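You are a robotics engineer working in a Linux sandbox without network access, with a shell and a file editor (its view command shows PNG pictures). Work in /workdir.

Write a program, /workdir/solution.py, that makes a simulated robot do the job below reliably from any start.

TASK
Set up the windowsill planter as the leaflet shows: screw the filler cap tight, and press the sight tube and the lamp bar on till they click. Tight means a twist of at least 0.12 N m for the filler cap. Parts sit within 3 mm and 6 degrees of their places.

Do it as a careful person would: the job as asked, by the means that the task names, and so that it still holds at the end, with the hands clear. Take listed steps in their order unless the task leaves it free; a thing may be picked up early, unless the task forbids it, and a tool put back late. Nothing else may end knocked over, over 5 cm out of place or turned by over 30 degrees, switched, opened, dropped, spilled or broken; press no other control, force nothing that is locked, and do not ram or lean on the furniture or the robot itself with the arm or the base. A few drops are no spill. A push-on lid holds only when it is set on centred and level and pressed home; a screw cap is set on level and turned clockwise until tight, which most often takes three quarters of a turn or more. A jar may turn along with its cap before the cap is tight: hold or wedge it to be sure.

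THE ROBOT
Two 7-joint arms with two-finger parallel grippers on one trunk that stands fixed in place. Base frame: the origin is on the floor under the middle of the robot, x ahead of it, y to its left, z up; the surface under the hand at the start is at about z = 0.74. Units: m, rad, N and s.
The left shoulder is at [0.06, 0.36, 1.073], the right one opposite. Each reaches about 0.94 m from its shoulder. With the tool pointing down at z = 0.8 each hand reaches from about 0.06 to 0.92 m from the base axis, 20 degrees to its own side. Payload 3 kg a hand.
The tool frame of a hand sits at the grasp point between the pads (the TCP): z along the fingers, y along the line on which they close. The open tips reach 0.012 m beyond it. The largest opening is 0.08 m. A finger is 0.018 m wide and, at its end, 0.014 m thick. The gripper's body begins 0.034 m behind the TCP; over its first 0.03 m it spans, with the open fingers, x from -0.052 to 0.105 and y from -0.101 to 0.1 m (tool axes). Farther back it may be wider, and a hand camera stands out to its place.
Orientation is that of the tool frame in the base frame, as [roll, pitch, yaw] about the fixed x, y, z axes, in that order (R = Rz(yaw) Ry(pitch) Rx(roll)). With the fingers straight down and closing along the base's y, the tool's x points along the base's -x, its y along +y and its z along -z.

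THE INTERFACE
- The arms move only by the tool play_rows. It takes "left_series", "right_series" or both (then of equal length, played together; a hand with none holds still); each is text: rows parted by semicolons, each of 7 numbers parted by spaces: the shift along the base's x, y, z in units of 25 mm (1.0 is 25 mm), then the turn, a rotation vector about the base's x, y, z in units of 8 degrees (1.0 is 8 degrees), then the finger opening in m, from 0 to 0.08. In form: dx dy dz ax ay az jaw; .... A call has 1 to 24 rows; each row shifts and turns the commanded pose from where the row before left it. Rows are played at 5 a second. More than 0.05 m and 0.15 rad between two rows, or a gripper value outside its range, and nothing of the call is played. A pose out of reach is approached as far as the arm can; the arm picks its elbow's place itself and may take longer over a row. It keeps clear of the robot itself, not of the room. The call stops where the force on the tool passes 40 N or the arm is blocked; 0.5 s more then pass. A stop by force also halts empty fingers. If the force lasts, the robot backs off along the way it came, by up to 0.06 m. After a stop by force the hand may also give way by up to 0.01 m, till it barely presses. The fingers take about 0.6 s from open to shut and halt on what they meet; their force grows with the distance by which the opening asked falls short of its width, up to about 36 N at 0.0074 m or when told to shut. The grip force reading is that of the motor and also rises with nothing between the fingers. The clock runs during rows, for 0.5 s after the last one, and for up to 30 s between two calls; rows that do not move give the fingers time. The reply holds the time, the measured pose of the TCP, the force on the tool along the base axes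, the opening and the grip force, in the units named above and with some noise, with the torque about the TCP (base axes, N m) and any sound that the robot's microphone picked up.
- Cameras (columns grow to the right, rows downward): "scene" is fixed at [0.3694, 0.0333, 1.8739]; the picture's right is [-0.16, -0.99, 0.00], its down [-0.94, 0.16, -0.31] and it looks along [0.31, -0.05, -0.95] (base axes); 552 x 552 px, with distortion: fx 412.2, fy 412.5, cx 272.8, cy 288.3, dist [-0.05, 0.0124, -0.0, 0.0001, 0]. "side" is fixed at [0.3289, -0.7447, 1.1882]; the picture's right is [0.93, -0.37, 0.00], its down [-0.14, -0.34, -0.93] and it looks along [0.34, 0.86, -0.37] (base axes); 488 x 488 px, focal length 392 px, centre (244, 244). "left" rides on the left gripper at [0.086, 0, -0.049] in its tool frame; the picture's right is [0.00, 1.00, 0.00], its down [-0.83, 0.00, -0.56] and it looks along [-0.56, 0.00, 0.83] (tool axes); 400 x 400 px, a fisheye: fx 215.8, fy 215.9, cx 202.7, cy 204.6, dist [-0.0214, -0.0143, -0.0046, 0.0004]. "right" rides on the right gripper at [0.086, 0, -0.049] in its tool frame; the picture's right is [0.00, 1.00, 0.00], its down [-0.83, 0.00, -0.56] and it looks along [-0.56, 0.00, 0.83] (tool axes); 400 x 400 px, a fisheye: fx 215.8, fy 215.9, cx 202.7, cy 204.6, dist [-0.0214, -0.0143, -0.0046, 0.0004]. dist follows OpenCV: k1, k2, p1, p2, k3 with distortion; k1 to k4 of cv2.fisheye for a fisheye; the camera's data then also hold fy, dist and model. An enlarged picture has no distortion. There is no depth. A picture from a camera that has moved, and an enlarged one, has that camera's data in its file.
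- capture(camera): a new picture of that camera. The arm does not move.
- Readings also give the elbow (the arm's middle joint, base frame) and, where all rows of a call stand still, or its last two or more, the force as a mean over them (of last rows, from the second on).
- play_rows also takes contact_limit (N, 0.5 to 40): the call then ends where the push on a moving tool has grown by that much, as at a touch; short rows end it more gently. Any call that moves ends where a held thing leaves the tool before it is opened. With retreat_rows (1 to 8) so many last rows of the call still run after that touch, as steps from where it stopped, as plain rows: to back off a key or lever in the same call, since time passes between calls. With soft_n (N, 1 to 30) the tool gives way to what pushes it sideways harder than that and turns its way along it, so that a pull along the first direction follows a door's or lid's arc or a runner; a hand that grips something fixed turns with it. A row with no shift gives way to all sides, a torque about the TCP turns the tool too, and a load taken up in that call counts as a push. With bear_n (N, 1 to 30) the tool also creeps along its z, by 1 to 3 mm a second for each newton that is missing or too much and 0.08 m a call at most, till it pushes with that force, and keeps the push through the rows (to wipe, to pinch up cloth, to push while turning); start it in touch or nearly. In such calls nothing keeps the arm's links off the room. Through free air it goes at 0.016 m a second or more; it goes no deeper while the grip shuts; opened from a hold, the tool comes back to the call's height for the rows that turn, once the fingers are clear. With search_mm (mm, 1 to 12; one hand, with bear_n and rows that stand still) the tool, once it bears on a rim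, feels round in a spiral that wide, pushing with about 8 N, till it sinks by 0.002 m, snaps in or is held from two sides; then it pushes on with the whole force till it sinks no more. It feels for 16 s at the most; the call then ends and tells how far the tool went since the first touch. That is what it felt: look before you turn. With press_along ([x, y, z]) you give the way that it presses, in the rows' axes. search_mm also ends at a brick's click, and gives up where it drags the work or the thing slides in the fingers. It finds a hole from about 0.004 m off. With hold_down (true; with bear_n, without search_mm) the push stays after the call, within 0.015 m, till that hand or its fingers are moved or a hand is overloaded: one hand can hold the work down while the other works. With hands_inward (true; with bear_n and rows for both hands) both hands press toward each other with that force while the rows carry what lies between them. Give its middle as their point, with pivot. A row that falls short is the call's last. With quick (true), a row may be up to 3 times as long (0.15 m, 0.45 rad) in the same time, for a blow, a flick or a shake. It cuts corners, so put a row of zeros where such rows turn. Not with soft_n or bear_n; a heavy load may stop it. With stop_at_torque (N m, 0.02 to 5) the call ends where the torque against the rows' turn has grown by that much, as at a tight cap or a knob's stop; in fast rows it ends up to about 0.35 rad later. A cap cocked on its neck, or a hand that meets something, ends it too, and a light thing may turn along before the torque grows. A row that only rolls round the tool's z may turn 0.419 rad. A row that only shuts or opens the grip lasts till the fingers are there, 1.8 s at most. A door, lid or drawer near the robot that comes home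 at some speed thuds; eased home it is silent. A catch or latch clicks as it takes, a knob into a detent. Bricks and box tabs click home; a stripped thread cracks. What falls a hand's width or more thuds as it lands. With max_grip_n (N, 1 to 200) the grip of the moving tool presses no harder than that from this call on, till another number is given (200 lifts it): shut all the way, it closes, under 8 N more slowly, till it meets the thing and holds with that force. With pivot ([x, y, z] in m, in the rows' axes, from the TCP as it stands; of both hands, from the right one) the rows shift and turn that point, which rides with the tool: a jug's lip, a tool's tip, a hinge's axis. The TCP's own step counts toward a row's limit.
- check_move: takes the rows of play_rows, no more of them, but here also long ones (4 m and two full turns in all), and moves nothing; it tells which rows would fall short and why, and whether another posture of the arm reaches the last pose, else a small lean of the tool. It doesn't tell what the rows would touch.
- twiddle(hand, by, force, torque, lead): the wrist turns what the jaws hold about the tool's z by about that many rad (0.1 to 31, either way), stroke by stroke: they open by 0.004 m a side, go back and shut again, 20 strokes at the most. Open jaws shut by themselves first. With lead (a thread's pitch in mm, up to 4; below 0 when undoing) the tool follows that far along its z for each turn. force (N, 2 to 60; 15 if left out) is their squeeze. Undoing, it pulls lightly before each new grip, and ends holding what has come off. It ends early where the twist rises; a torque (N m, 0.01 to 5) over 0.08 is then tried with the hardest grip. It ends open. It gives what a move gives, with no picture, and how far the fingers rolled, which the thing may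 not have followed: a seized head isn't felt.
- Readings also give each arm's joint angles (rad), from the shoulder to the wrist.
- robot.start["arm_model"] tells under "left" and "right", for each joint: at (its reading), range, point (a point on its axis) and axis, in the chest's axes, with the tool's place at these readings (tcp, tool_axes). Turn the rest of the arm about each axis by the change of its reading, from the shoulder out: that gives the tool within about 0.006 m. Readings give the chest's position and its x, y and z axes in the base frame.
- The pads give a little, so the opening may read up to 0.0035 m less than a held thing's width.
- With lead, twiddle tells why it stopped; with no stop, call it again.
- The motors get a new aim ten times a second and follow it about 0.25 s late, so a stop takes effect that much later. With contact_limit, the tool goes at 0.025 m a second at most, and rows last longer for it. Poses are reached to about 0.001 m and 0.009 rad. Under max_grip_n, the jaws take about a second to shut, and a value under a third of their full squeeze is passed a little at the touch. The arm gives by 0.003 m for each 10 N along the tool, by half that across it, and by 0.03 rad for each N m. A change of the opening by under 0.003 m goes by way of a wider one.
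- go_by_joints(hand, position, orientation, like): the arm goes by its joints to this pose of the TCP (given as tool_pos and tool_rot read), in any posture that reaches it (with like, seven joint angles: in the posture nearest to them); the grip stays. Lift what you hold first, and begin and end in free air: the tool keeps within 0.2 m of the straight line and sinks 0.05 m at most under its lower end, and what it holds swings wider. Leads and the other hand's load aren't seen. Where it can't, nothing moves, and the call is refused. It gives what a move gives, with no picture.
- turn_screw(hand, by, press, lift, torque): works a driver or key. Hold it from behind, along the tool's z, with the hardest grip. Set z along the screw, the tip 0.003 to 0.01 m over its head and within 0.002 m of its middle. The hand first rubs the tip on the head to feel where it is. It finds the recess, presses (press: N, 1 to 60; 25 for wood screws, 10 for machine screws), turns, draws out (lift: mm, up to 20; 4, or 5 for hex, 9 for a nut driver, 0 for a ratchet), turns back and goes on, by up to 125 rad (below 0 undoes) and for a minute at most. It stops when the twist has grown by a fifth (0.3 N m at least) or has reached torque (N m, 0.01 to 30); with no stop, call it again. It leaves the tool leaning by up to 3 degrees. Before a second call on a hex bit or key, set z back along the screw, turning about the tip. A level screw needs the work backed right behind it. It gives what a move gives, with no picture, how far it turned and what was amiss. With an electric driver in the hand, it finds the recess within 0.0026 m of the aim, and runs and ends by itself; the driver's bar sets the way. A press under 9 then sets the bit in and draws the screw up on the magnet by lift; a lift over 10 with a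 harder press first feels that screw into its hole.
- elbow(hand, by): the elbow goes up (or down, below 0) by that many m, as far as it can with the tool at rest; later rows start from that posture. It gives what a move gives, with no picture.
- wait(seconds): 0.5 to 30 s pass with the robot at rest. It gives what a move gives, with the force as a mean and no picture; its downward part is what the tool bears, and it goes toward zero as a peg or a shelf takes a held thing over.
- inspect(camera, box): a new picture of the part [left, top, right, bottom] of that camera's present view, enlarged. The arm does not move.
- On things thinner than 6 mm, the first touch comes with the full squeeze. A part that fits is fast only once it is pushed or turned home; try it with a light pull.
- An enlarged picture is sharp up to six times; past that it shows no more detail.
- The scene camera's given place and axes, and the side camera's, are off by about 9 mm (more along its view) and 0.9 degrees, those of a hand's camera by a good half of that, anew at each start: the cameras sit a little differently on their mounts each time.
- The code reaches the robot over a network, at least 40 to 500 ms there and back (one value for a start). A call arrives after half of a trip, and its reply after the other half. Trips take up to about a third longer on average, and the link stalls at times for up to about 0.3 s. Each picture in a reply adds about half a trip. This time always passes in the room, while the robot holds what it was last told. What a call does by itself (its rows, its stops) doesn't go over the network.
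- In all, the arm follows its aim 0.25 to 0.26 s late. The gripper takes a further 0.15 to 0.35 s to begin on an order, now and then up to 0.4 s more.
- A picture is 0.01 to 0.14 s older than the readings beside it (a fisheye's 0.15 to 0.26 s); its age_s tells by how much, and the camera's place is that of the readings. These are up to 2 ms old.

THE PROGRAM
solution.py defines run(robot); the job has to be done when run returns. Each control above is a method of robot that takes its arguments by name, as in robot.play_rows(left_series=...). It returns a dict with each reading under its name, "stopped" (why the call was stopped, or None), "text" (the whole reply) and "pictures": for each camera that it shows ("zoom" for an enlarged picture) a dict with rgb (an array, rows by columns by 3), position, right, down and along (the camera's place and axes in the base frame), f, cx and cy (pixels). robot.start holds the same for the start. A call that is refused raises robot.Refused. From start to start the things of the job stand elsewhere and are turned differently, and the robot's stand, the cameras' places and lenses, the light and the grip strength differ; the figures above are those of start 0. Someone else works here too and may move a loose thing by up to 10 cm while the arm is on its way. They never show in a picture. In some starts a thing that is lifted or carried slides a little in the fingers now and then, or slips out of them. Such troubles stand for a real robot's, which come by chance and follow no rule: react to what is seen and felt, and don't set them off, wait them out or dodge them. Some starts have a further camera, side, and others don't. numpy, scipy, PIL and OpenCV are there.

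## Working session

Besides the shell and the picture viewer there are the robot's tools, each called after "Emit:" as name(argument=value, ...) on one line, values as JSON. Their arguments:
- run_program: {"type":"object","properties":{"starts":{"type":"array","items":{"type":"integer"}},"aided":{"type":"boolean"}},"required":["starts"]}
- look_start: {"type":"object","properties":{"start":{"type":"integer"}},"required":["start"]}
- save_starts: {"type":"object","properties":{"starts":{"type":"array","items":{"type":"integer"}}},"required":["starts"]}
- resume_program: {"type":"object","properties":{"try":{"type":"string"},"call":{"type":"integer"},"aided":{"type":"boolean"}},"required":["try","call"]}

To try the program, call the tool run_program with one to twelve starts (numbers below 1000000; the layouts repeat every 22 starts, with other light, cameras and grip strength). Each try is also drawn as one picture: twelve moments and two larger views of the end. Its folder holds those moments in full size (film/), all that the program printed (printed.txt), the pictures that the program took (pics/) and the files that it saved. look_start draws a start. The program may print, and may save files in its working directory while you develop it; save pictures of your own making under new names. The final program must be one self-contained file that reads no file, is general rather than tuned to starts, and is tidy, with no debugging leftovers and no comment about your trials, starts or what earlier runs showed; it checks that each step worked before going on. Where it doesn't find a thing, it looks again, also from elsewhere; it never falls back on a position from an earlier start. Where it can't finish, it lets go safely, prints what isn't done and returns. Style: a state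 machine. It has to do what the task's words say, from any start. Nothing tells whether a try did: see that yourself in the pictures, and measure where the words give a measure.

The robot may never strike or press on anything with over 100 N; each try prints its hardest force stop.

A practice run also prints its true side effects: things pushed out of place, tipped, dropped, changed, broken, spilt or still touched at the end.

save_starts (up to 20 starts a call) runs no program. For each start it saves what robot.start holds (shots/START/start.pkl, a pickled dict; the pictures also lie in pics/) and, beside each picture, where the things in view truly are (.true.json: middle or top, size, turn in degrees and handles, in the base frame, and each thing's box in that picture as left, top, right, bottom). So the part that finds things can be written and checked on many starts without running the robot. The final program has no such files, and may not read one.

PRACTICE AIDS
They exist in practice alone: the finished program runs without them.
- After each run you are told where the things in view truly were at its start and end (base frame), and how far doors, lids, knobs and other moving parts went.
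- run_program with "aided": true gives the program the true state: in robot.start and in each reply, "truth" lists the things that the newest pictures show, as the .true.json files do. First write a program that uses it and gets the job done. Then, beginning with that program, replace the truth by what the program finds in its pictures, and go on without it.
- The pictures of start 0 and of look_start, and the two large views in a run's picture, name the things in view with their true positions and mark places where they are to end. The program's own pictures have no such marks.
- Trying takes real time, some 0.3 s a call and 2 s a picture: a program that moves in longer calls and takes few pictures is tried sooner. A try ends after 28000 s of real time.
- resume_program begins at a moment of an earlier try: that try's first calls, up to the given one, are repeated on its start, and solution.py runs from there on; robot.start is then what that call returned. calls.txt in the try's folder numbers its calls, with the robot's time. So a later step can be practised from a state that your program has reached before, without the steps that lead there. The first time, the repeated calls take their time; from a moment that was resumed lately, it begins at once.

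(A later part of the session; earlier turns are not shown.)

Emit:
run_program(starts=[110,111,112,113,114,115,116,117,118,119,120,121])

```text
start 110: the program ran to its end; ended at 839 s after 491 calls; force stops 0; side effects: none; picture: runs/031_start110/film.png
truly, at the start (base frame, m): planter tank middle [0.725, 0.138, 0.77], turned -94.0 degrees; level float middle [0.505, 0.265, 0.78], turned -18.0 degrees; planter deck middle [0.724, 0.553, 0.756], turned 0.0 degrees; net pot middle [0.499, 0.052, 0.761], turned 93.0 degrees; seedling middle [0.587, 0.045, 0.774], turned -145.0 degrees; seedling dome middle [0.617, -0.097, 0.776], turned -90.0 degrees; net pot middle [0.601, 0.274, 0.761], turned 10.0 degrees; seedling middle [0.838, 0.076, 0.774], turned 99.0 degrees; seedling dome middle [0.731, -0.112, 0.776], turned 16.0 degrees; net pot middle [0.852, 0.44, 0.765], turned -151.0 degrees; seedling middle [0.487, -0.198, 0.774], turned 33.0 degrees; seedling dome middle [0.945, -0.181, 0.772], turned -31.0 degrees; lamp post middle [0.837, -0.22, 0.845], turned -90.0 degrees; sight tube middle [0.717, 0.453, 0.769], turned 141.0 degrees; filler cap middle [0.849, 0.278, 0.748], turned 71.0 degrees; lamp bar middle [0.712, -0.246, 0.753], turned 0.0 degrees
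truly, at the end (base frame, m): planter tank middle [0.725, 0.131, 0.77], turned -93.0 degrees; level float middle [0.711, 0.256, 0.785], turned -104.0 degrees; planter deck middle [0.713, 0.132, 0.807], turned -93.0 degrees; net pot middle [0.709, 0.202, 0.794], turned 39.0 degrees; seedling middle [0.705, 0.131, 0.81], turned -139.0 degrees; seedling dome middle [0.706, 0.131, 0.837], turned -74.0 degrees; net pot middle [0.705, 0.131, 0.794], turned -4.0 degrees; seedling middle [0.709, 0.203, 0.81], turned -135.0 degrees; seedling dome middle [0.71, 0.201, 0.837], turned 33.0 degrees; net pot middle [0.702, 0.063, 0.794], turned -85.0 degrees; seedling middle [0.702, 0.063, 0.81], turned 29.0 degrees; seedling dome middle [0.945, -0.181, 0.772], turned -31.0 degrees; lamp post middle [0.837, -0.22, 0.845], turned -90.0 degrees; sight tube middle [0.713, 0.256, 0.83], turned 128.0 degrees; filler cap middle [0.698, 0.008, 0.813], turned -174.0 degrees; lamp bar middle [0.712, -0.246, 0.753], turned 0.0 degrees
Setback: no hand can get at the dome
Setback: no hand can get at the dome
Setback: no hand can get at the dome
Setback: no hand can get at the dome
Setback: no hand can get at the dome
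Setback: no hand can get at the dome
Setback: no hand can get at the dome
Setback: no hand can get at the dome
Not done: seat the dome, seat the post, seat the bar

start 111: the program ran to its end; ended at 902 s after 458 calls; force stops 0; side effects: none; picture: runs/031_start111/film.png
truly, at the start (base frame, m): planter tank middle [0.664, 0.136, 0.77], turned -92.0 degrees; level float middle [0.482, 0.288, 0.78], turned 41.0 degrees; planter deck middle [0.667, 0.513, 0.756], turned 0.0 degrees; net pot middle [0.679, 0.349, 0.765], turned -6.0 degrees; seedling middle [0.515, -0.007, 0.774], turned 87.0 degrees; seedling dome middle [0.362, -0.034, 0.772], turned -158.0 degrees; net pot middle [0.77, 0.391, 0.765], turned 67.0 degrees; seedling middle [0.634, -0.138, 0.778], turned 125.0 degrees; seedling dome middle [0.793, -0.014, 0.772], turned 35.0 degrees; net pot middle [0.787, 0.192, 0.761], turned 119.0 degrees; seedling middle [0.812, -0.297, 0.778], turned -77.0 degrees; seedling dome middle [0.452, 0.002, 0.772], turned 91.0 degrees; lamp post middle [0.787, -0.22, 0.845], turned -90.0 degrees; sight tube middle [0.522, 0.081, 0.765], turned 10.0 degrees; filler cap middle [0.46, 0.166, 0.748], turned -110.0 degrees; lamp bar middle [0.662, -0.246, 0.753], turned 0.0 degrees
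truly, at the end (base frame, m): planter tank middle [0.667, 0.135, 0.77], turned -91.0 degrees; level float middle [0.648, 0.26, 0.785], turned -39.0 degrees; planter deck middle [0.654, 0.135, 0.807], turned -91.0 degrees; net pot middle [0.645, 0.064, 0.794], turned -17.0 degrees; seedling middle [0.645, 0.136, 0.81], turned 106.0 degrees; seedling dome middle [0.646, 0.136, 0.837], turned -169.0 degrees; net pot middle [0.647, 0.205, 0.794], turned -24.0 degrees; seedling middle [0.647, 0.205, 0.81], turned 94.0 degrees; seedling dome middle [0.647, 0.204, 0.837], turned 44.0 degrees; net pot middle [0.646, 0.136, 0.794], turned 107.0 degrees; seedling middle [0.645, 0.063, 0.81], turned -8.0 degrees; seedling dome middle [0.645, 0.064, 0.837], turned 91.0 degrees; lamp post middle [0.725, 0.135, 0.847], turned -91.0 degrees; sight tube middle [0.648, 0.26, 0.83], turned -21.0 degrees; filler cap middle [0.644, 0.012, 0.813], turned -103.0 degrees; lamp bar middle [0.679, 0.135, 0.943], turned -91.0 degrees
The planter is set up.

start 112: the program ran to its end; ended at 826 s after 465 calls; force stops 0; side effects: none; picture: runs/031_start112/film.png
truly, at the start (base frame, m): planter tank middle [0.657, 0.085, 0.77], turned -90.0 degrees; level float middle [0.511, 0.165, 0.78], turned -166.0 degrees; planter deck middle [0.667, 0.463, 0.756], turned 0.0 degrees; net pot middle [0.412, 0.264, 0.761], turned 159.0 degrees; seedling middle [0.424, -0.091, 0.774], turned -166.0 degrees; seedling dome middle [0.459, -0.254, 0.772], turned 83.0 degrees; net pot middle [0.627, 0.319, 0.765], turned 167.0 degrees; seedling middle [0.417, -0.188, 0.774], turned 175.0 degrees; seedling dome middle [0.662, -0.147, 0.776], turned -90.0 degrees;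 net pot middle [0.781, 0.151, 0.761], turned 107.0 degrees; seedling middle [0.813, -0.162, 0.778], turned -92.0 degrees; seedling dome middle [0.788, 0.057, 0.772], turned -141.0 degrees; lamp post middle [0.787, -0.27, 0.845], turned -90.0 degrees; sight tube middle [0.51, 0.04, 0.765], turned 82.0 degrees; filler cap middle [0.556, 0.336, 0.752], turned -148.0 degrees; lamp bar middle [0.662, -0.296, 0.753], turned 0.0 degrees
truly, at the end (base frame, m): planter tank middle [0.658, 0.085, 0.77], turned -90.0 degrees; level float middle [0.638, 0.208, 0.785], turned 134.0 degrees; planter deck middle [0.646, 0.085, 0.807], turned -90.0 degrees; net pot middle [0.637, 0.014, 0.794], turned 109.0 degrees; seedling middle [0.639, 0.156, 0.81], turned 173.0 degrees; seedling dome middle [0.639, 0.154, 0.837], turned 123.0 degrees; net pot middle [0.639, 0.155, 0.794], turned 127.0 degrees; seedling middle [0.638, 0.085, 0.81], turned -145.0 degrees; seedling dome middle [0.637, 0.014, 0.837], turned -80.0 degrees; net pot middle [0.639, 0.086, 0.794], turned 106.0 degrees; seedling middle [0.637, 0.015, 0.81], turned -63.0 degrees; seedling dome middle [0.64, 0.086, 0.837], turned -31.0 degrees; lamp post middle [0.715, 0.085, 0.847], turned 0.0 degrees; sight tube middle [0.638, 0.209, 0.83], turned 84.0 degrees; filler cap middle [0.638, -0.039, 0.813], turned -162.0 degrees; lamp bar middle [0.67, 0.085, 0.943], turned -90.0 degrees
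The planter is set up.

start 113: the program ran to its end; ended at 896 s after 445 calls; force stops 0; side effects: none; picture: runs/031_start113/film.png
truly, at the start (base frame, m): planter tank middle [0.659, 0.047, 0.77], turned -89.0 degrees; level float middle [0.507, 0.184, 0.78], turned -93.0 degrees; planter deck middle [0.648, 0.44, 0.756], turned 3.0 degrees; net pot middle [0.591, 0.278, 0.765], turned -105.0 degrees; seedling middle [0.574, -0.176, 0.778], turned 169.0 degrees; seedling dome middle [0.791, 0.011, 0.772], turned 80.0 degrees; net pot middle [0.806, 0.088, 0.761], turned -91.0 degrees; seedling middle [0.34, -0.224, 0.774], turned 72.0 degrees; seedling dome middle [0.495, -0.03, 0.772], turned -108.0 degrees; net pot middle [0.732, 0.309, 0.765], turned 97.0 degrees; seedling middle [0.487, -0.142, 0.774], turned 52.0 degrees; seedling dome middle [0.784, -0.074, 0.772], turned 156.0 degrees; lamp post middle [0.787, -0.32, 0.845], turned -90.0 degrees; sight tube middle [0.463, 0.138, 0.765], turned 91.0 degrees; filler cap middle [0.787, 0.19, 0.748], turned -112.0 degrees; lamp bar middle [0.662, -0.346, 0.753], turned 0.0 degrees
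truly, at the end (base frame, m): planter tank middle [0.659, 0.046, 0.77], turned -89.0 degrees; level float middle [0.638, 0.17, 0.785], turned -52.0 degrees; planter deck middle [0.648, 0.046, 0.807], turned -89.0 degrees; net pot middle [0.641, 0.046, 0.794], turned -114.0 degrees; seedling middle [0.637, 0.116, 0.81], turned 160.0 degrees; seedling dome middle [0.642, 0.046, 0.837], turned 100.0 degrees; net pot middle [0.641, -0.025, 0.794], turned 1.0 degrees; seedling middle [0.64, 0.046, 0.81], turned 113.0 degrees; seedling dome middle [0.641, -0.025, 0.837], turned -117.0 degrees; net pot middle [0.638, 0.115, 0.794], turned 18.0 degrees; seedling middle [0.64, -0.024, 0.81], turned 53.0 degrees; seedling dome middle [0.638, 0.115, 0.837], turned 177.0 degrees; lamp post middle [0.717, 0.048, 0.847], turned 91.0 degrees; sight tube middle [0.637, 0.17, 0.83], turned 102.0 degrees; filler cap middle [0.642, -0.078, 0.813], turned -112.0 degrees; lamp bar middle [0.672, 0.047, 0.943], turned -90.0 degrees
The planter is set up.

start 114: the program ran to its end; ended at 855 s after 457 calls; force stops 0; side effects: none; picture: runs/031_start114/film.png
truly, at the start (base frame, m): planter tank middle [0.513, 0.139, 0.77], turned -48.0 degrees; level float middle [0.765, 0.421, 0.784], turned 112.0 degrees; planter deck middle [0.667, 0.513, 0.756], turned 0.0 degrees; net pot middle [0.557, 0.388, 0.765], turned -126.0 degrees; seedling middle [0.817, -0.178, 0.778], turned -143.0 degrees; seedling dome middle [0.437, -0.164, 0.772], turned -136.0 degrees; net pot middle [0.67, 0.41, 0.765], turned -90.0 degrees; seedling middle [0.535, -0.136, 0.778], turned 4.0 degrees; seedling dome middle [0.766, 0.128, 0.772], turned -83.0 degrees;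 net pot middle [0.761, 0.243, 0.761], turned 24.0 degrees; seedling middle [0.741, 0.06, 0.774], turned -70.0 degrees; seedling dome middle [0.643, -0.127, 0.776], turned -124.0 degrees; lamp post middle [0.787, -0.22, 0.845], turned -90.0 degrees; sight tube middle [0.627, 0.357, 0.769], turned -90.0 degrees; filler cap middle [0.803, 0.359, 0.752], turned -20.0 degrees; lamp bar middle [0.662, -0.246, 0.753], turned 0.0 degrees
truly, at the end (base frame, m): planter tank middle [0.518, 0.137, 0.77], turned -49.0 degrees; level float middle [0.42, 0.218, 0.785], turned 63.0 degrees; planter deck middle [0.51, 0.129, 0.807], turned -49.0 degrees; net pot middle [0.503, 0.124, 0.794], turned -105.0 degrees; seedling middle [0.55, 0.071, 0.81], turned 108.0 degrees; seedling dome middle [0.458, 0.177, 0.837], turned -115.0 degrees; net pot middle [0.458, 0.177, 0.794], turned -139.0 degrees; seedling middle [0.456, 0.178, 0.81], turned 15.0 degrees; seedling dome middle [0.502, 0.124, 0.837], turned -92.0 degrees; net pot middle [0.551, 0.071, 0.794], turned 16.0 degrees; seedling middle [0.503, 0.125, 0.81], turned -59.0 degrees; seedling dome middle [0.551, 0.071, 0.837], turned -112.0 degrees; lamp post middle [0.561, 0.175, 0.847], turned -49.0 degrees; sight tube middle [0.422, 0.217, 0.83], turned -109.0 degrees; filler cap middle [0.585, 0.031, 0.813], turned -40.0 degrees; lamp bar middle [0.527, 0.146, 0.943], turned -49.0 degrees
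The planter is set up.

start 115: the program ran to its end; ended at 1007 s after 472 calls; force stops 0; side effects: none; picture: runs/031_start115/film.png
truly, at the start (base frame, m): planter tank middle [0.464, 0.036, 0.77], turned 50.0 degrees; level float middle [0.681, 0.247, 0.784], turned -124.0 degrees; planter deck middle [0.667, 0.413, 0.756], turned 0.0 degrees; net pot middle [0.585, 0.31, 0.765], turned -90.0 degrees; seedling middle [0.442, -0.274, 0.774], turned -164.0 degrees; seedling dome middle [0.747, -0.031, 0.772], turned 78.0 degrees; net pot middle [0.67, 0.31, 0.765], turned -90.0 degrees; seedling middle [0.6, -0.256, 0.778], turned -91.0 degrees; seedling dome middle [0.657, -0.194, 0.776], turned -91.0 degrees; net pot middle [0.775, 0.282, 0.765], turned 37.0 degrees; seedling middle [0.683, -0.255, 0.778], turned -173.0 degrees; seedling dome middle [0.768, 0.108, 0.772], turned 130.0 degrees; lamp post middle [0.779, -0.321, 0.845], turned -91.0 degrees; sight tube middle [0.418, 0.255, 0.765], turned 111.0 degrees; filler cap middle [0.67, 0.062, 0.748], turned 120.0 degrees; lamp bar middle [0.653, -0.344, 0.753], turned -1.0 degrees
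truly, at the end (base frame, m): planter tank middle [0.46, 0.036, 0.77], turned 50.0 degrees; level float middle [0.395, -0.072, 0.785], turned 116.0 degrees; planter deck middle [0.469, 0.029, 0.807], turned 50.0 degrees; net pot middle [0.519, 0.077, 0.794], turned -79.0 degrees; seedling middle [0.476, 0.023, 0.81], turned -164.0 degrees; seedling dome middle [0.519, 0.078, 0.837], turned 89.0 degrees; net pot middle [0.429, -0.029, 0.794], turned -41.0 degrees; seedling middle [0.428, -0.03, 0.81], turned -61.0 degrees; seedling dome middle [0.43, -0.028, 0.837], turned -72.0 degrees; net pot middle [0.476, 0.023, 0.794], turned 27.0 degrees; seedling middle [0.519, 0.077, 0.81], turned -123.0 degrees; seedling dome middle [0.476, 0.023, 0.837], turned 110.0 degrees; lamp post middle [0.416, 0.074, 0.847], turned -40.0 degrees; sight tube middle [0.395, -0.071, 0.83], turned 82.0 degrees; filler cap middle [0.556, 0.118, 0.813], turned -73.0 degrees; lamp bar middle [0.451, 0.044, 0.943], turned 49.0 degrees
Setback: the dome is not where it was
The planter is set up.

start 116: the program ran to its end; ended at 827 s after 459 calls; force stops 0; side effects: none; picture: runs/031_start116/film.png
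truly, at the start (base frame, m): planter tank middle [0.707, 0.085, 0.77], turned -90.0 degrees; level float middle [0.72, 0.298, 0.784], turned 173.0 degrees; planter deck middle [0.717, 0.463, 0.756], turned 0.0 degrees; net pot middle [0.526, 0.207, 0.761], turned -146.0 degrees; seedling middle [0.548, 0.029, 0.774], turned -93.0 degrees; seedling dome middle [0.837, -0.06, 0.772], turned -178.0 degrees; net pot middle [0.568, 0.112, 0.761], turned 99.0 degrees; seedling middle [0.484, -0.033, 0.774], turned 1.0 degrees; seedling dome middle [0.572, -0.154, 0.776], turned 57.0 degrees; net pot middle [0.836, 0.097, 0.761], turned 150.0 degrees; seedling middle [0.857, 0.013, 0.774], turned 33.0 degrees; seedling dome middle [0.772, -0.202, 0.776], turned 68.0 degrees; lamp post middle [0.811, -0.298, 0.845], turned -94.0 degrees; sight tube middle [0.821, 0.178, 0.765], turned -76.0 degrees; filler cap middle [0.768, 0.355, 0.752], turned -73.0 degrees; lamp bar middle [0.684, -0.315, 0.753], turned -4.0 degrees
truly, at the end (base frame, m): planter tank middle [0.709, 0.084, 0.77], turned -90.0 degrees; level float middle [0.688, 0.207, 0.785], turned 94.0 degrees; planter deck middle [0.697, 0.084, 0.807], turned -90.0 degrees; net pot middle [0.687, 0.153, 0.794], turned 146.0 degrees; seedling middle [0.689, 0.084, 0.81], turned -83.0 degrees; seedling dome middle [0.69, 0.084, 0.837], turned 113.0 degrees; net pot middle [0.689, 0.084, 0.794], turned 129.0 degrees; seedling middle [0.686, 0.153, 0.81], turned -27.0 degrees; seedling dome middle [0.688, 0.014, 0.837], turned 67.0 degrees; net pot middle [0.688, 0.014, 0.794], turned -100.0 degrees; seedling middle [0.689, 0.014, 0.81], turned 133.0 degrees; seedling dome middle [0.687, 0.153, 0.837], turned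 108.0 degrees; lamp post middle [0.766, 0.085, 0.847], turned -90.0 degrees; sight tube middle [0.688, 0.208, 0.83], turned -76.0 degrees; filler cap middle [0.689, -0.04, 0.813], turned -95.0 degrees; lamp bar middle [0.721, 0.085, 0.943], turned -90.0 degrees
The planter is set up.

start 117: the program ran to its end; ended at 928 s after 504 calls; force stops 0; side effects: none; picture: runs/031_start117/film.png
truly, at the start (base frame, m): planter tank middle [0.506, 0.078, 0.77], turned 124.0 degrees; level float middle [0.638, 0.36, 0.784], turned 149.0 degrees; planter deck middle [0.667, 0.463, 0.756], turned 0.0 degrees; net pot middle [0.539, 0.359, 0.765], turned -3.0 degrees; seedling middle [0.786, -0.053, 0.774], turned -126.0 degrees; seedling dome middle [0.593, -0.155, 0.776], turned 86.0 degrees; net pot middle [0.735, 0.3, 0.765], turned 154.0 degrees; seedling middle [0.61, -0.393, 0.774], turned 161.0 degrees; seedling dome middle [0.785, 0.093, 0.772], turned 128.0 degrees; net pot middle [0.805, 0.301, 0.765], turned 2.0 degrees; seedling middle [0.726, -0.166, 0.778], turned -35.0 degrees; seedling dome middle [0.704, 0.16, 0.772], turned 88.0 degrees; lamp post middle [0.787, -0.27, 0.845], turned -90.0 degrees; sight tube middle [0.466, 0.278, 0.765], turned 2.0 degrees; filler cap middle [0.773, 0.192, 0.748], turned 144.0 degrees; lamp bar middle [0.662, -0.296, 0.753], turned 0.0 degrees
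truly, at the end (base frame, m): planter tank middle [0.508, 0.076, 0.77], turned 124.0 degrees; level float middle [0.593, -0.016, 0.785], turned 93.0 degrees; planter deck middle [0.517, 0.083, 0.807], turned 124.0 degrees; net pot middle [0.485, 0.144, 0.794], turned -40.0 degrees; seedling middle [0.485, 0.145, 0.81], turned 167.0 degrees; seedling dome middle [0.485, 0.144, 0.837], turned 98.0 degrees; net pot middle [0.561, 0.029, 0.794], turned 127.0 degrees; seedling middle [0.561, 0.029, 0.81], turned 135.0 degrees; seedling dome middle [0.524, 0.088, 0.837], turned 121.0 degrees; net pot middle [0.523, 0.088, 0.794], turned 16.0 degrees; seedling middle [0.522, 0.087, 0.81], turned 9.0 degrees; seedling dome middle [0.56, 0.028, 0.837], turned 71.0 degrees; lamp post middle [0.459, 0.044, 0.847], turned -56.0 degrees; sight tube middle [0.592, -0.016, 0.83], turned 25.0 degrees; filler cap middle [0.455, 0.19, 0.813], turned -128.0 degrees; lamp bar middle [0.497, 0.068, 0.943], turned 123.0 degrees
Setback: stopped in row 8 (right hand): the held thing left the tool; the commanded pose is now the measured one
The planter is set up.

start 118: the program ran to its end; ended at 988 s after 579 calls; force stops 0; side effects: none; picture: runs/031_start118/film.png
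truly, at the start (base frame, m): planter tank middle [0.657, 0.135, 0.77], turned -90.0 degrees; level float middle [0.673, 0.437, 0.784], turned 13.0 degrees; planter deck middle [0.655, 0.533, 0.756], turned 1.0 degrees; net pot middle [0.786, 0.271, 0.761], turned -171.0 degrees; seedling middle [0.419, -0.01, 0.774], turned -33.0 degrees; seedling dome middle [0.796, 0.047, 0.772], turned 87.0 degrees; net pot middle [0.489, 0.15, 0.761], turned 116.0 degrees; seedling middle [0.534, 0.018, 0.774], turned -164.0 degrees; seedling dome middle [0.392, -0.152, 0.772], turned -157.0 degrees; net pot middle [0.59, 0.384, 0.765], turned 13.0 degrees; seedling middle [0.85, -0.196, 0.774], turned 48.0 degrees; seedling dome middle [0.795, -0.099, 0.776], turned 167.0 degrees; lamp post middle [0.787, -0.22, 0.845], turned -90.0 degrees; sight tube middle [0.804, 0.117, 0.765], turned -67.0 degrees; filler cap middle [0.473, 0.295, 0.748], turned -15.0 degrees; lamp bar middle [0.662, -0.246, 0.753], turned 0.0 degrees
truly, at the end (base frame, m): planter tank middle [0.657, 0.133, 0.77], turned -90.0 degrees; level float middle [0.637, 0.258, 0.785], turned -86.0 degrees; planter deck middle [0.644, 0.133, 0.807], turned -90.0 degrees; net pot middle [0.638, 0.203, 0.794], turned 108.0 degrees; seedling middle [0.636, 0.132, 0.81], turned -12.0 degrees; seedling dome middle [0.637, 0.133, 0.837], turned -123.0 degrees; net pot middle [0.636, 0.132, 0.794], turned 117.0 degrees; seedling middle [0.638, 0.203, 0.81], turned 156.0 degrees; seedling dome middle [0.636, 0.063, 0.837], turned -157.0 degrees; net pot middle [0.636, 0.063, 0.794], turned -58.0 degrees; seedling middle [0.636, 0.063, 0.81], turned -93.0 degrees; seedling dome middle [0.638, 0.202, 0.837],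 turned -113.0 degrees; lamp post middle [0.714, 0.133, 0.847], turned 90.0 degrees; sight tube middle [0.637, 0.257, 0.83], turned -107.0 degrees; filler cap middle [0.635, 0.009, 0.813], turned -28.0 degrees; lamp bar middle [0.669, 0.133, 0.943], turned -90.0 degrees
The planter is set up.

start 119: the program ran to its end; ended at 1139 s after 514 calls; force stops 0; side effects: none; picture: runs/031_start119/film.png
truly, at the start (base frame, m): planter tank middle [0.661, 0.109, 0.77], turned -90.0 degrees; level float middle [0.422, 0.29, 0.78], turned 44.0 degrees; planter deck middle [0.641, 0.507, 0.756], turned 0.0 degrees; net pot middle [0.541, 0.354, 0.765], turned -48.0 degrees; seedling middle [0.415, -0.061, 0.774], turned -163.0 degrees; seedling dome middle [0.549, -0.165, 0.776], turned 158.0 degrees; net pot middle [0.456, 0.157, 0.761], turned -74.0 degrees; seedling middle [0.534, 0.144, 0.774], turned -80.0 degrees; seedling dome middle [0.662, -0.147, 0.776], turned -90.0 degrees; net pot middle [0.792, 0.183, 0.761], turned 108.0 degrees; seedling middle [0.909, -0.172, 0.774], turned 23.0 degrees; seedling dome middle [0.776, -0.18, 0.776], turned -66.0 degrees; lamp post middle [0.787, -0.27, 0.845], turned -90.0 degrees; sight tube middle [0.503, -0.003, 0.765], turned -106.0 degrees; filler cap middle [0.527, 0.245, 0.748], turned 64.0 degrees; lamp bar middle [0.662, -0.296, 0.753], turned 0.0 degrees
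truly, at the end (base frame, m): planter tank middle [0.663, 0.109, 0.77], turned -90.0 degrees; level float middle [0.642, 0.233, 0.785], turned -37.0 degrees; planter deck middle [0.651, 0.109, 0.807], turned -90.0 degrees; net pot middle [0.642, 0.038, 0.794], turned -119.0 degrees; seedling middle [0.644, 0.18, 0.81], turned 177.0 degrees; seedling dome middle [0.643, 0.038, 0.837], turned 168.0 degrees; net pot middle [0.644, 0.108, 0.794], turned -65.0 degrees; seedling middle [0.643, 0.108, 0.81], turned -81.0 degrees; seedling dome middle [0.644, 0.109, 0.837], turned -70.0 degrees; net pot middle [0.644, 0.179, 0.794], turned -22.0 degrees; seedling middle [0.642, 0.038, 0.81], turned 42.0 degrees; seedling dome middle [0.645, 0.18, 0.837], turned 83.0 degrees; lamp post middle [0.72, 0.109, 0.847], turned 180.0 degrees; sight tube middle [0.644, 0.233, 0.83], turned -95.0 degrees; filler cap middle [0.642, -0.015, 0.813], turned 80.0 degrees; lamp bar middle [0.675, 0.109, 0.943], turned -90.0 degrees
Setback: the deck is not where it was
The planter is set up.

start 120: the program ran to its end; ended at 793 s after 464 calls; force stops 0; side effects: none; picture: runs/031_start120/film.png
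truly, at the start (base frame, m): planter tank middle [0.657, 0.035, 0.77], turned -90.0 degrees; level float middle [0.456, 0.217, 0.78], turned 55.0 degrees; planter deck middle [0.667, 0.413, 0.756], turned 0.0 degrees; net pot middle [0.484, 0.14, 0.761], turned -156.0 degrees; seedling middle [0.518, -0.093, 0.774], turned 131.0 degrees; seedling dome middle [0.424, -0.033, 0.772], turned 163.0 degrees; net pot middle [0.779, 0.124, 0.761], turned 76.0 degrees; seedling middle [0.806, -0.234, 0.778], turned -115.0 degrees; seedling dome middle [0.442, -0.256, 0.772], turned 49.0 degrees; net pot middle [0.784, 0.256, 0.765], turned -56.0 degrees; seedling middle [0.768, -0.005, 0.774], turned -134.0 degrees; seedling dome middle [0.788, -0.108, 0.772], turned -165.0 degrees; lamp post middle [0.787, -0.32, 0.845], turned -90.0 degrees; sight tube middle [0.492, 0.064, 0.765], turned 132.0 degrees; filler cap middle [0.548, 0.312, 0.752], turned 51.0 degrees; lamp bar middle [0.662, -0.346, 0.753], turned 0.0 degrees
truly, at the end (base frame, m): planter tank middle [0.657, 0.032, 0.77], turned -90.0 degrees; level float middle [0.637, 0.157, 0.785], turned 84.0 degrees; planter deck middle [0.645, 0.032, 0.807], turned -90.0 degrees; net pot middle [0.637, 0.031, 0.794], turned -146.0 degrees; seedling middle [0.638, -0.038, 0.81], turned 149.0 degrees; seedling dome middle [0.637, -0.038, 0.837], turned 153.0 degrees; net pot middle [0.638, 0.101, 0.794], turned -64.0 degrees; seedling middle [0.637, 0.032, 0.81], turned -125.0 degrees; seedling dome middle [0.637, 0.101, 0.837], turned 69.0 degrees; net pot middle [0.638, -0.038, 0.794], turned -116.0 degrees; seedling middle [0.638, 0.102, 0.81], turned 16.0 degrees; seedling dome middle [0.636, 0.031, 0.837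], turned -155.0 degrees; lamp post middle [0.715, 0.032, 0.847], turned -90.0 degrees; sight tube middle [0.638, 0.156, 0.83], turned 152.0 degrees; filler cap middle [0.637, -0.092, 0.813], turned 26.0 degrees; lamp bar middle [0.669, 0.033, 0.943], turned -90.0 degrees
The planter is set up.

start 121: the program ran to its end; ended at 439 s after 179 calls; force stops 0; side effects: none; picture: runs/031_start121/film.png
truly, at the start (base frame, m): planter tank middle [0.707, 0.085, 0.77], turned -90.0 degrees; level float middle [0.813, 0.202, 0.78], turned -78.0 degrees; planter deck middle [0.717, 0.463, 0.756], turned 0.0 degrees; net pot middle [0.442, 0.296, 0.761], turned 64.0 degrees; seedling middle [0.551, -0.065, 0.774], turned 144.0 degrees; seedling dome middle [0.814, -0.164, 0.776], turned 1.0 degrees; net pot middle [0.563, 0.22, 0.761], turned 25.0 degrees; seedling middle [0.85, 0.095, 0.774], turned -123.0 degrees; seedling dome middle [0.72, -0.189, 0.776], turned -40.0 degrees; net pot middle [0.765, 0.329, 0.765], turned 131.0 degrees; seedling middle [0.57, -0.313, 0.778], turned -88.0 degrees; seedling dome middle [0.824, -0.05, 0.772], turned 5.0 degrees; lamp post middle [0.837, -0.27, 0.845], turned -90.0 degrees; sight tube middle [0.571, 0.098, 0.765], turned -126.0 degrees; filler cap middle [0.905, 0.331, 0.748], turned -179.0 degrees; lamp bar middle [0.712, -0.296, 0.753], turned 0.0 degrees
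truly, at the end (base frame, m): planter tank middle [0.707, 0.085, 0.77], turned -90.0 degrees; level float middle [0.687, 0.208, 0.785], turned -158.0 degrees; planter deck middle [0.696, 0.084, 0.807], turned -90.0 degrees; net pot middle [0.442, 0.296, 0.761], turned 64.0 degrees; seedling middle [0.551, -0.065, 0.774], turned 144.0 degrees; seedling dome middle [0.814, -0.164, 0.776], turned 1.0 degrees; net pot middle [0.563, 0.22, 0.761], turned 25.0 degrees; seedling middle [0.85, 0.095, 0.774], turned -123.0 degrees; seedling dome middle [0.72, -0.189, 0.776], turned -40.0 degrees; net pot middle [0.765, 0.329, 0.765], turned 131.0 degrees; seedling middle [0.57, -0.313, 0.778], turned -88.0 degrees; seedling dome middle [0.824, -0.05, 0.772], turned 5.0 degrees; lamp post middle [0.837, -0.27, 0.845], turned -90.0 degrees; sight tube middle [0.571, 0.098, 0.765], turned -126.0 degrees; filler cap middle [0.905, 0.331, 0.748], turned -179.0 degrees; lamp bar middle [0.712, -0.296, 0.753], turned 0.0 degrees
Setback: stopped in row 8 (left hand): the force on the tool changed by as much as was asked; the commanded pose now lies on the row's line, as far along as the tool got
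Setback: there is no free way for the hand
Setback: there is no free way for the hand
Setback: there is no free way for the hand
Setback: there is no free way for the hand
Setback: there is no free way for the hand
Setback: there is no free way for the hand
Setback: there is no free way for the hand
Not done: seat the cap, seat the tube, seat the pot, seat the pot, seat the pot, seat the seedling, seat the seedling, seat the seedling, seat the dome, seat the dome, seat the dome, seat the post, seat the bar, tighten the cap
```

View /workdir/runs/031_start110/film.png

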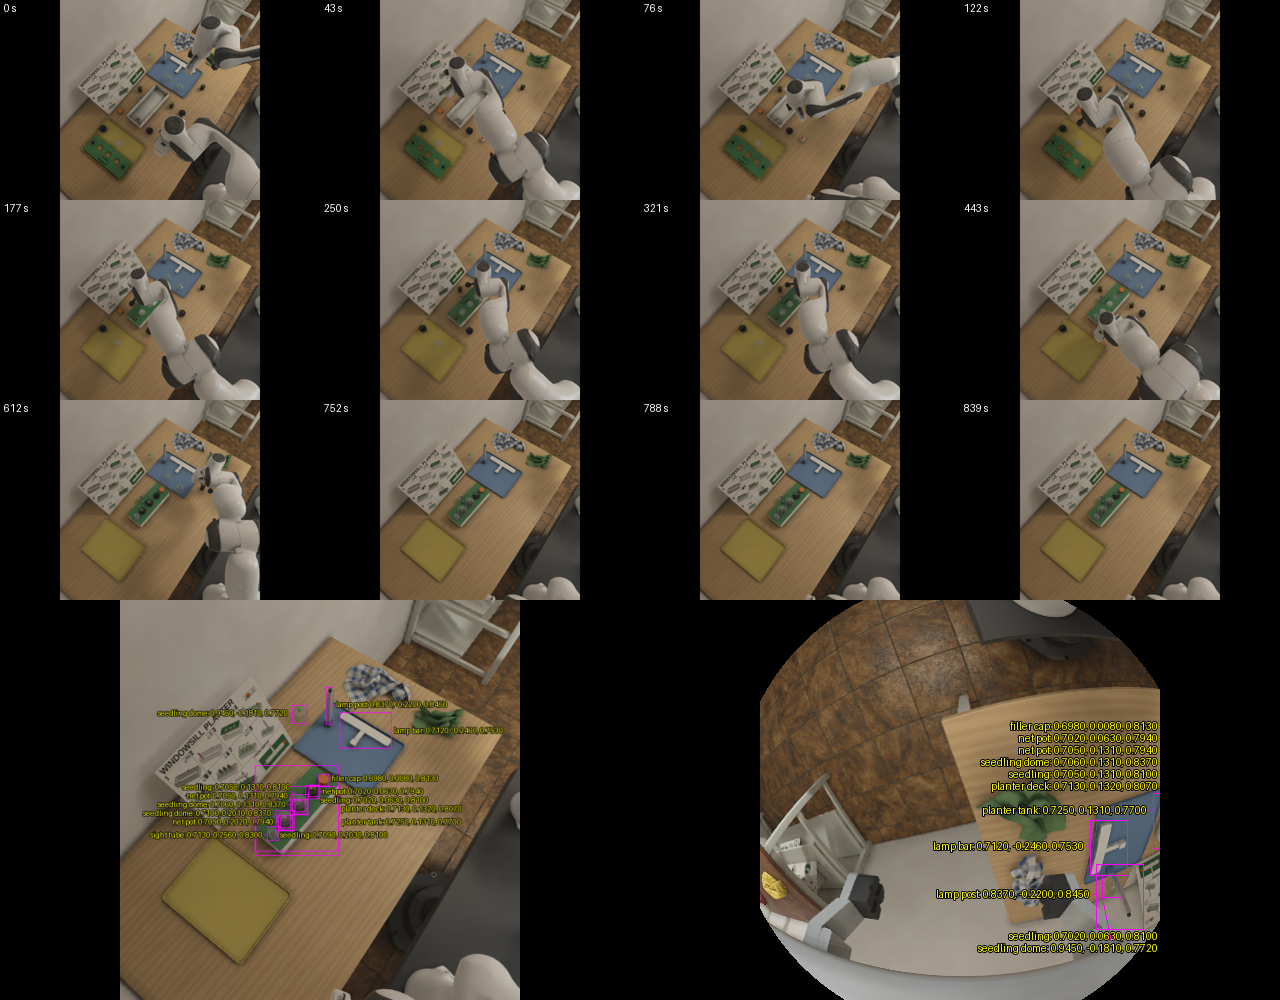

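View /workdir/runs/031_start121/film.png

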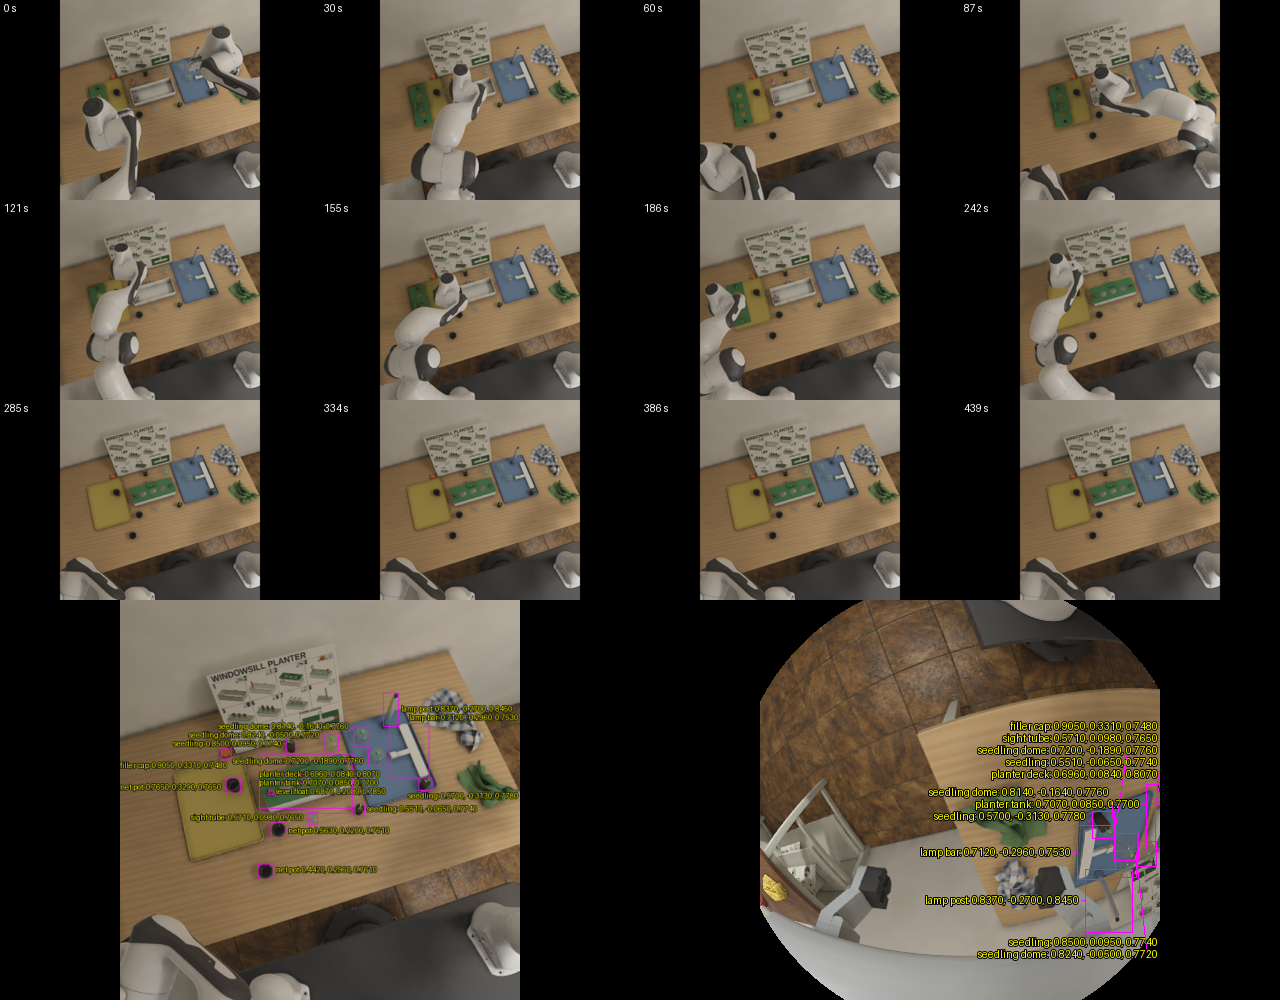

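```bash
cd /workdir; cp -r dev tmp/dev_031; cp solution.py tmp/solution_031.py; ls runs/031_start110 runs/031_start121; ls runs/031_start110/pics | tail -30; ls runs/031_start121/pics | wc -l; sed -n 95,135p runs/031_start121/calls.txt; cat tmp/t_plan.py
```

```text
runs/031_start110:
calls.txt
film
film.png
pics
printed.txt
solution.py

runs/031_start121:
calls.txt
film
film.png
pics
printed.txt
solution.py
518_zoom.json
518_zoom.png
519_zoom.json
519_zoom.png
520_zoom.json
520_zoom.png
521_zoom.json
521_zoom.png
522_zoom.json
522_zoom.png
523_zoom.json
523_zoom.png
525_right.json
525_right.png
527_scene.json
527_scene.png
528_zoom.json
528_zoom.png
529_zoom.json
529_zoom.png
530_zoom.json
530_zoom.png
531_zoom.json
531_zoom.png
532_zoom.json
532_zoom.png
533_zoom.json
533_zoom.png
535_right.json
535_right.png
194
95 220.3 s play_rows
96 221.7 s play_rows
97 225.4 s play_rows
98 226.9 s play_rows
99 229.2 s play_rows
100 229.6 s capture
101 241.6 s play_rows
102 242.0 s capture
103 246.1 s play_rows
104 246.5 s inspect
105 248.2 s play_rows
106 250.8 s play_rows
107 252.7 s play_rows
108 258.6 s play_rows
109 261.5 s play_rows
110 261.9 s capture
111 262.5 s inspect
112 263.1 s inspect
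113 263.7 s inspect
114 264.3 s inspect
115 264.9 s inspect
116 265.4 s inspect
117 274.1 s play_rows
118 274.5 s capture
119 284.2 s play_rows
120 285.0 s capture
121 285.7 s inspect
122 286.2 s inspect
123 286.8 s inspect
124 287.4 s inspect
125 287.9 s inspect
126 288.5 s inspect
127 297.8 s play_rows
128 298.3 s capture
129 308.1 s play_rows
130 308.9 s capture
131 309.5 s inspect
132 310.1 s inspect
133 310.7 s inspect
134 311.3 s inspect
135 311.8 s inspect
exec(open('/workdir/tmp/lib.py').read())
def seat(at,z): return Frame(vec(*at,z)/1000)
STEPS=[("float",seat(WELL,5)),("deck",seat((0,0),55)),("cap",seat(NECK,65)),("tube",seat(WELL,65)),*[(k,seat(HOLES[i],z)) for k,z in(("pot",33),("seedling",36),("dome",65)) for i in(1,0,2)],("post",seat(SOCKET,5)),("bar",seat((0,28.8),195))]
class Rb: pass
for s in map(int,sys.argv[1:]):
    rb=Rb(); rb.start=pickle.load(open(f'shots/{s}/start.pkl','rb')); arms=[Arm(rb,h) for h in HANDS]; t0=time.time()
    T=[Thing(kind_of(t),true_frame(t)) for t in tab.truth(s)]; g=lambda k:[t for t in T if t.kind==k]; tank=g('tank')[0]; b=g('bar')[0].frame.p; loose=[t for t in T if t is not tank]
    T+=[Thing('leaflet',standing('leaflet')[1].moved(vec(b[0]+.175,b[1]+.38,0))),Thing('wall',upright(b[0]+.37,0,TABLE,-np.pi/2)),Thing('wall',upright(.6,b[1]+.38+.72,TABLE)),Thing('blue tray',upright(b[0]-.005,b[1]+.075,TABLE)),Thing('yellow tray',upright(b[0]+.005,b[1]+.74,TABLE))]
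    T0=[Thing(t.kind,t.frame) for t in T]; O=Rb(); O.bare=lambda p:p[:,1].min()>b[1]-.08 and not any(t.near(p.mean(0),.03) for t in T0 if 'tray' in t.kind)
    out=[]
    for k,st in STEPS:
      goal=tank.frame@st
      for n in range(4):
        P=plan_step(arms,[t for t in loose if t.kind==k],goal,T,loose,O)
        if not P and k in('cap','tube'):
            pl=[t for t in T if t is tank or (t.kind in('float','deck','cap') and t not in loose)]; part=[t for t in loose if t.kind==k][0]; D=plan_drag(arms,part,goal,T,pl)
            if D:
                sh=D.goal.p-D.part.frame.p; out.append('DRAG%s'%(sh*1000)); goal=goal.moved(sh)
                for t in pl: t.frame=t.frame.moved(sh)
                continue
        if not P: part=[t for t in loose if t.kind==k][0]; out.append(k[:2]+'-NONE(%.2f,%.2f)'%tuple(part.frame.p[:2])); part.frame=goal; loose.remove(part); break
        a=P.arm; lean=np.arcsin((about_z(-P.pick.heading)@P.pick.frame.R)[0,2]); P.part.frame=P.place.frame@P.load.frame
        if P.worth<2.4 or not (P.purpose=='seat') or abs(lean)>.3: out.append('%s%s%s%s%s'%(P.part.kind[:3],a.name[0].upper(),'%+.2f'%-lean if abs(lean)>.1 else '','(%.1f%s)'%(P.worth,'n'*(P.opening-HANDLING[P.part.kind].width<10)),'' if (P.purpose=='seat') else '>%.2f,%.2f'%tuple(P.part.frame.p[:2])))
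        if a is not arms[0]: arms.reverse()
        if (P.purpose=='seat'): loose.remove(P.part); break
    print(s,'%.0fs'%(time.time()-t0),' '.join(out),flush=True)
```

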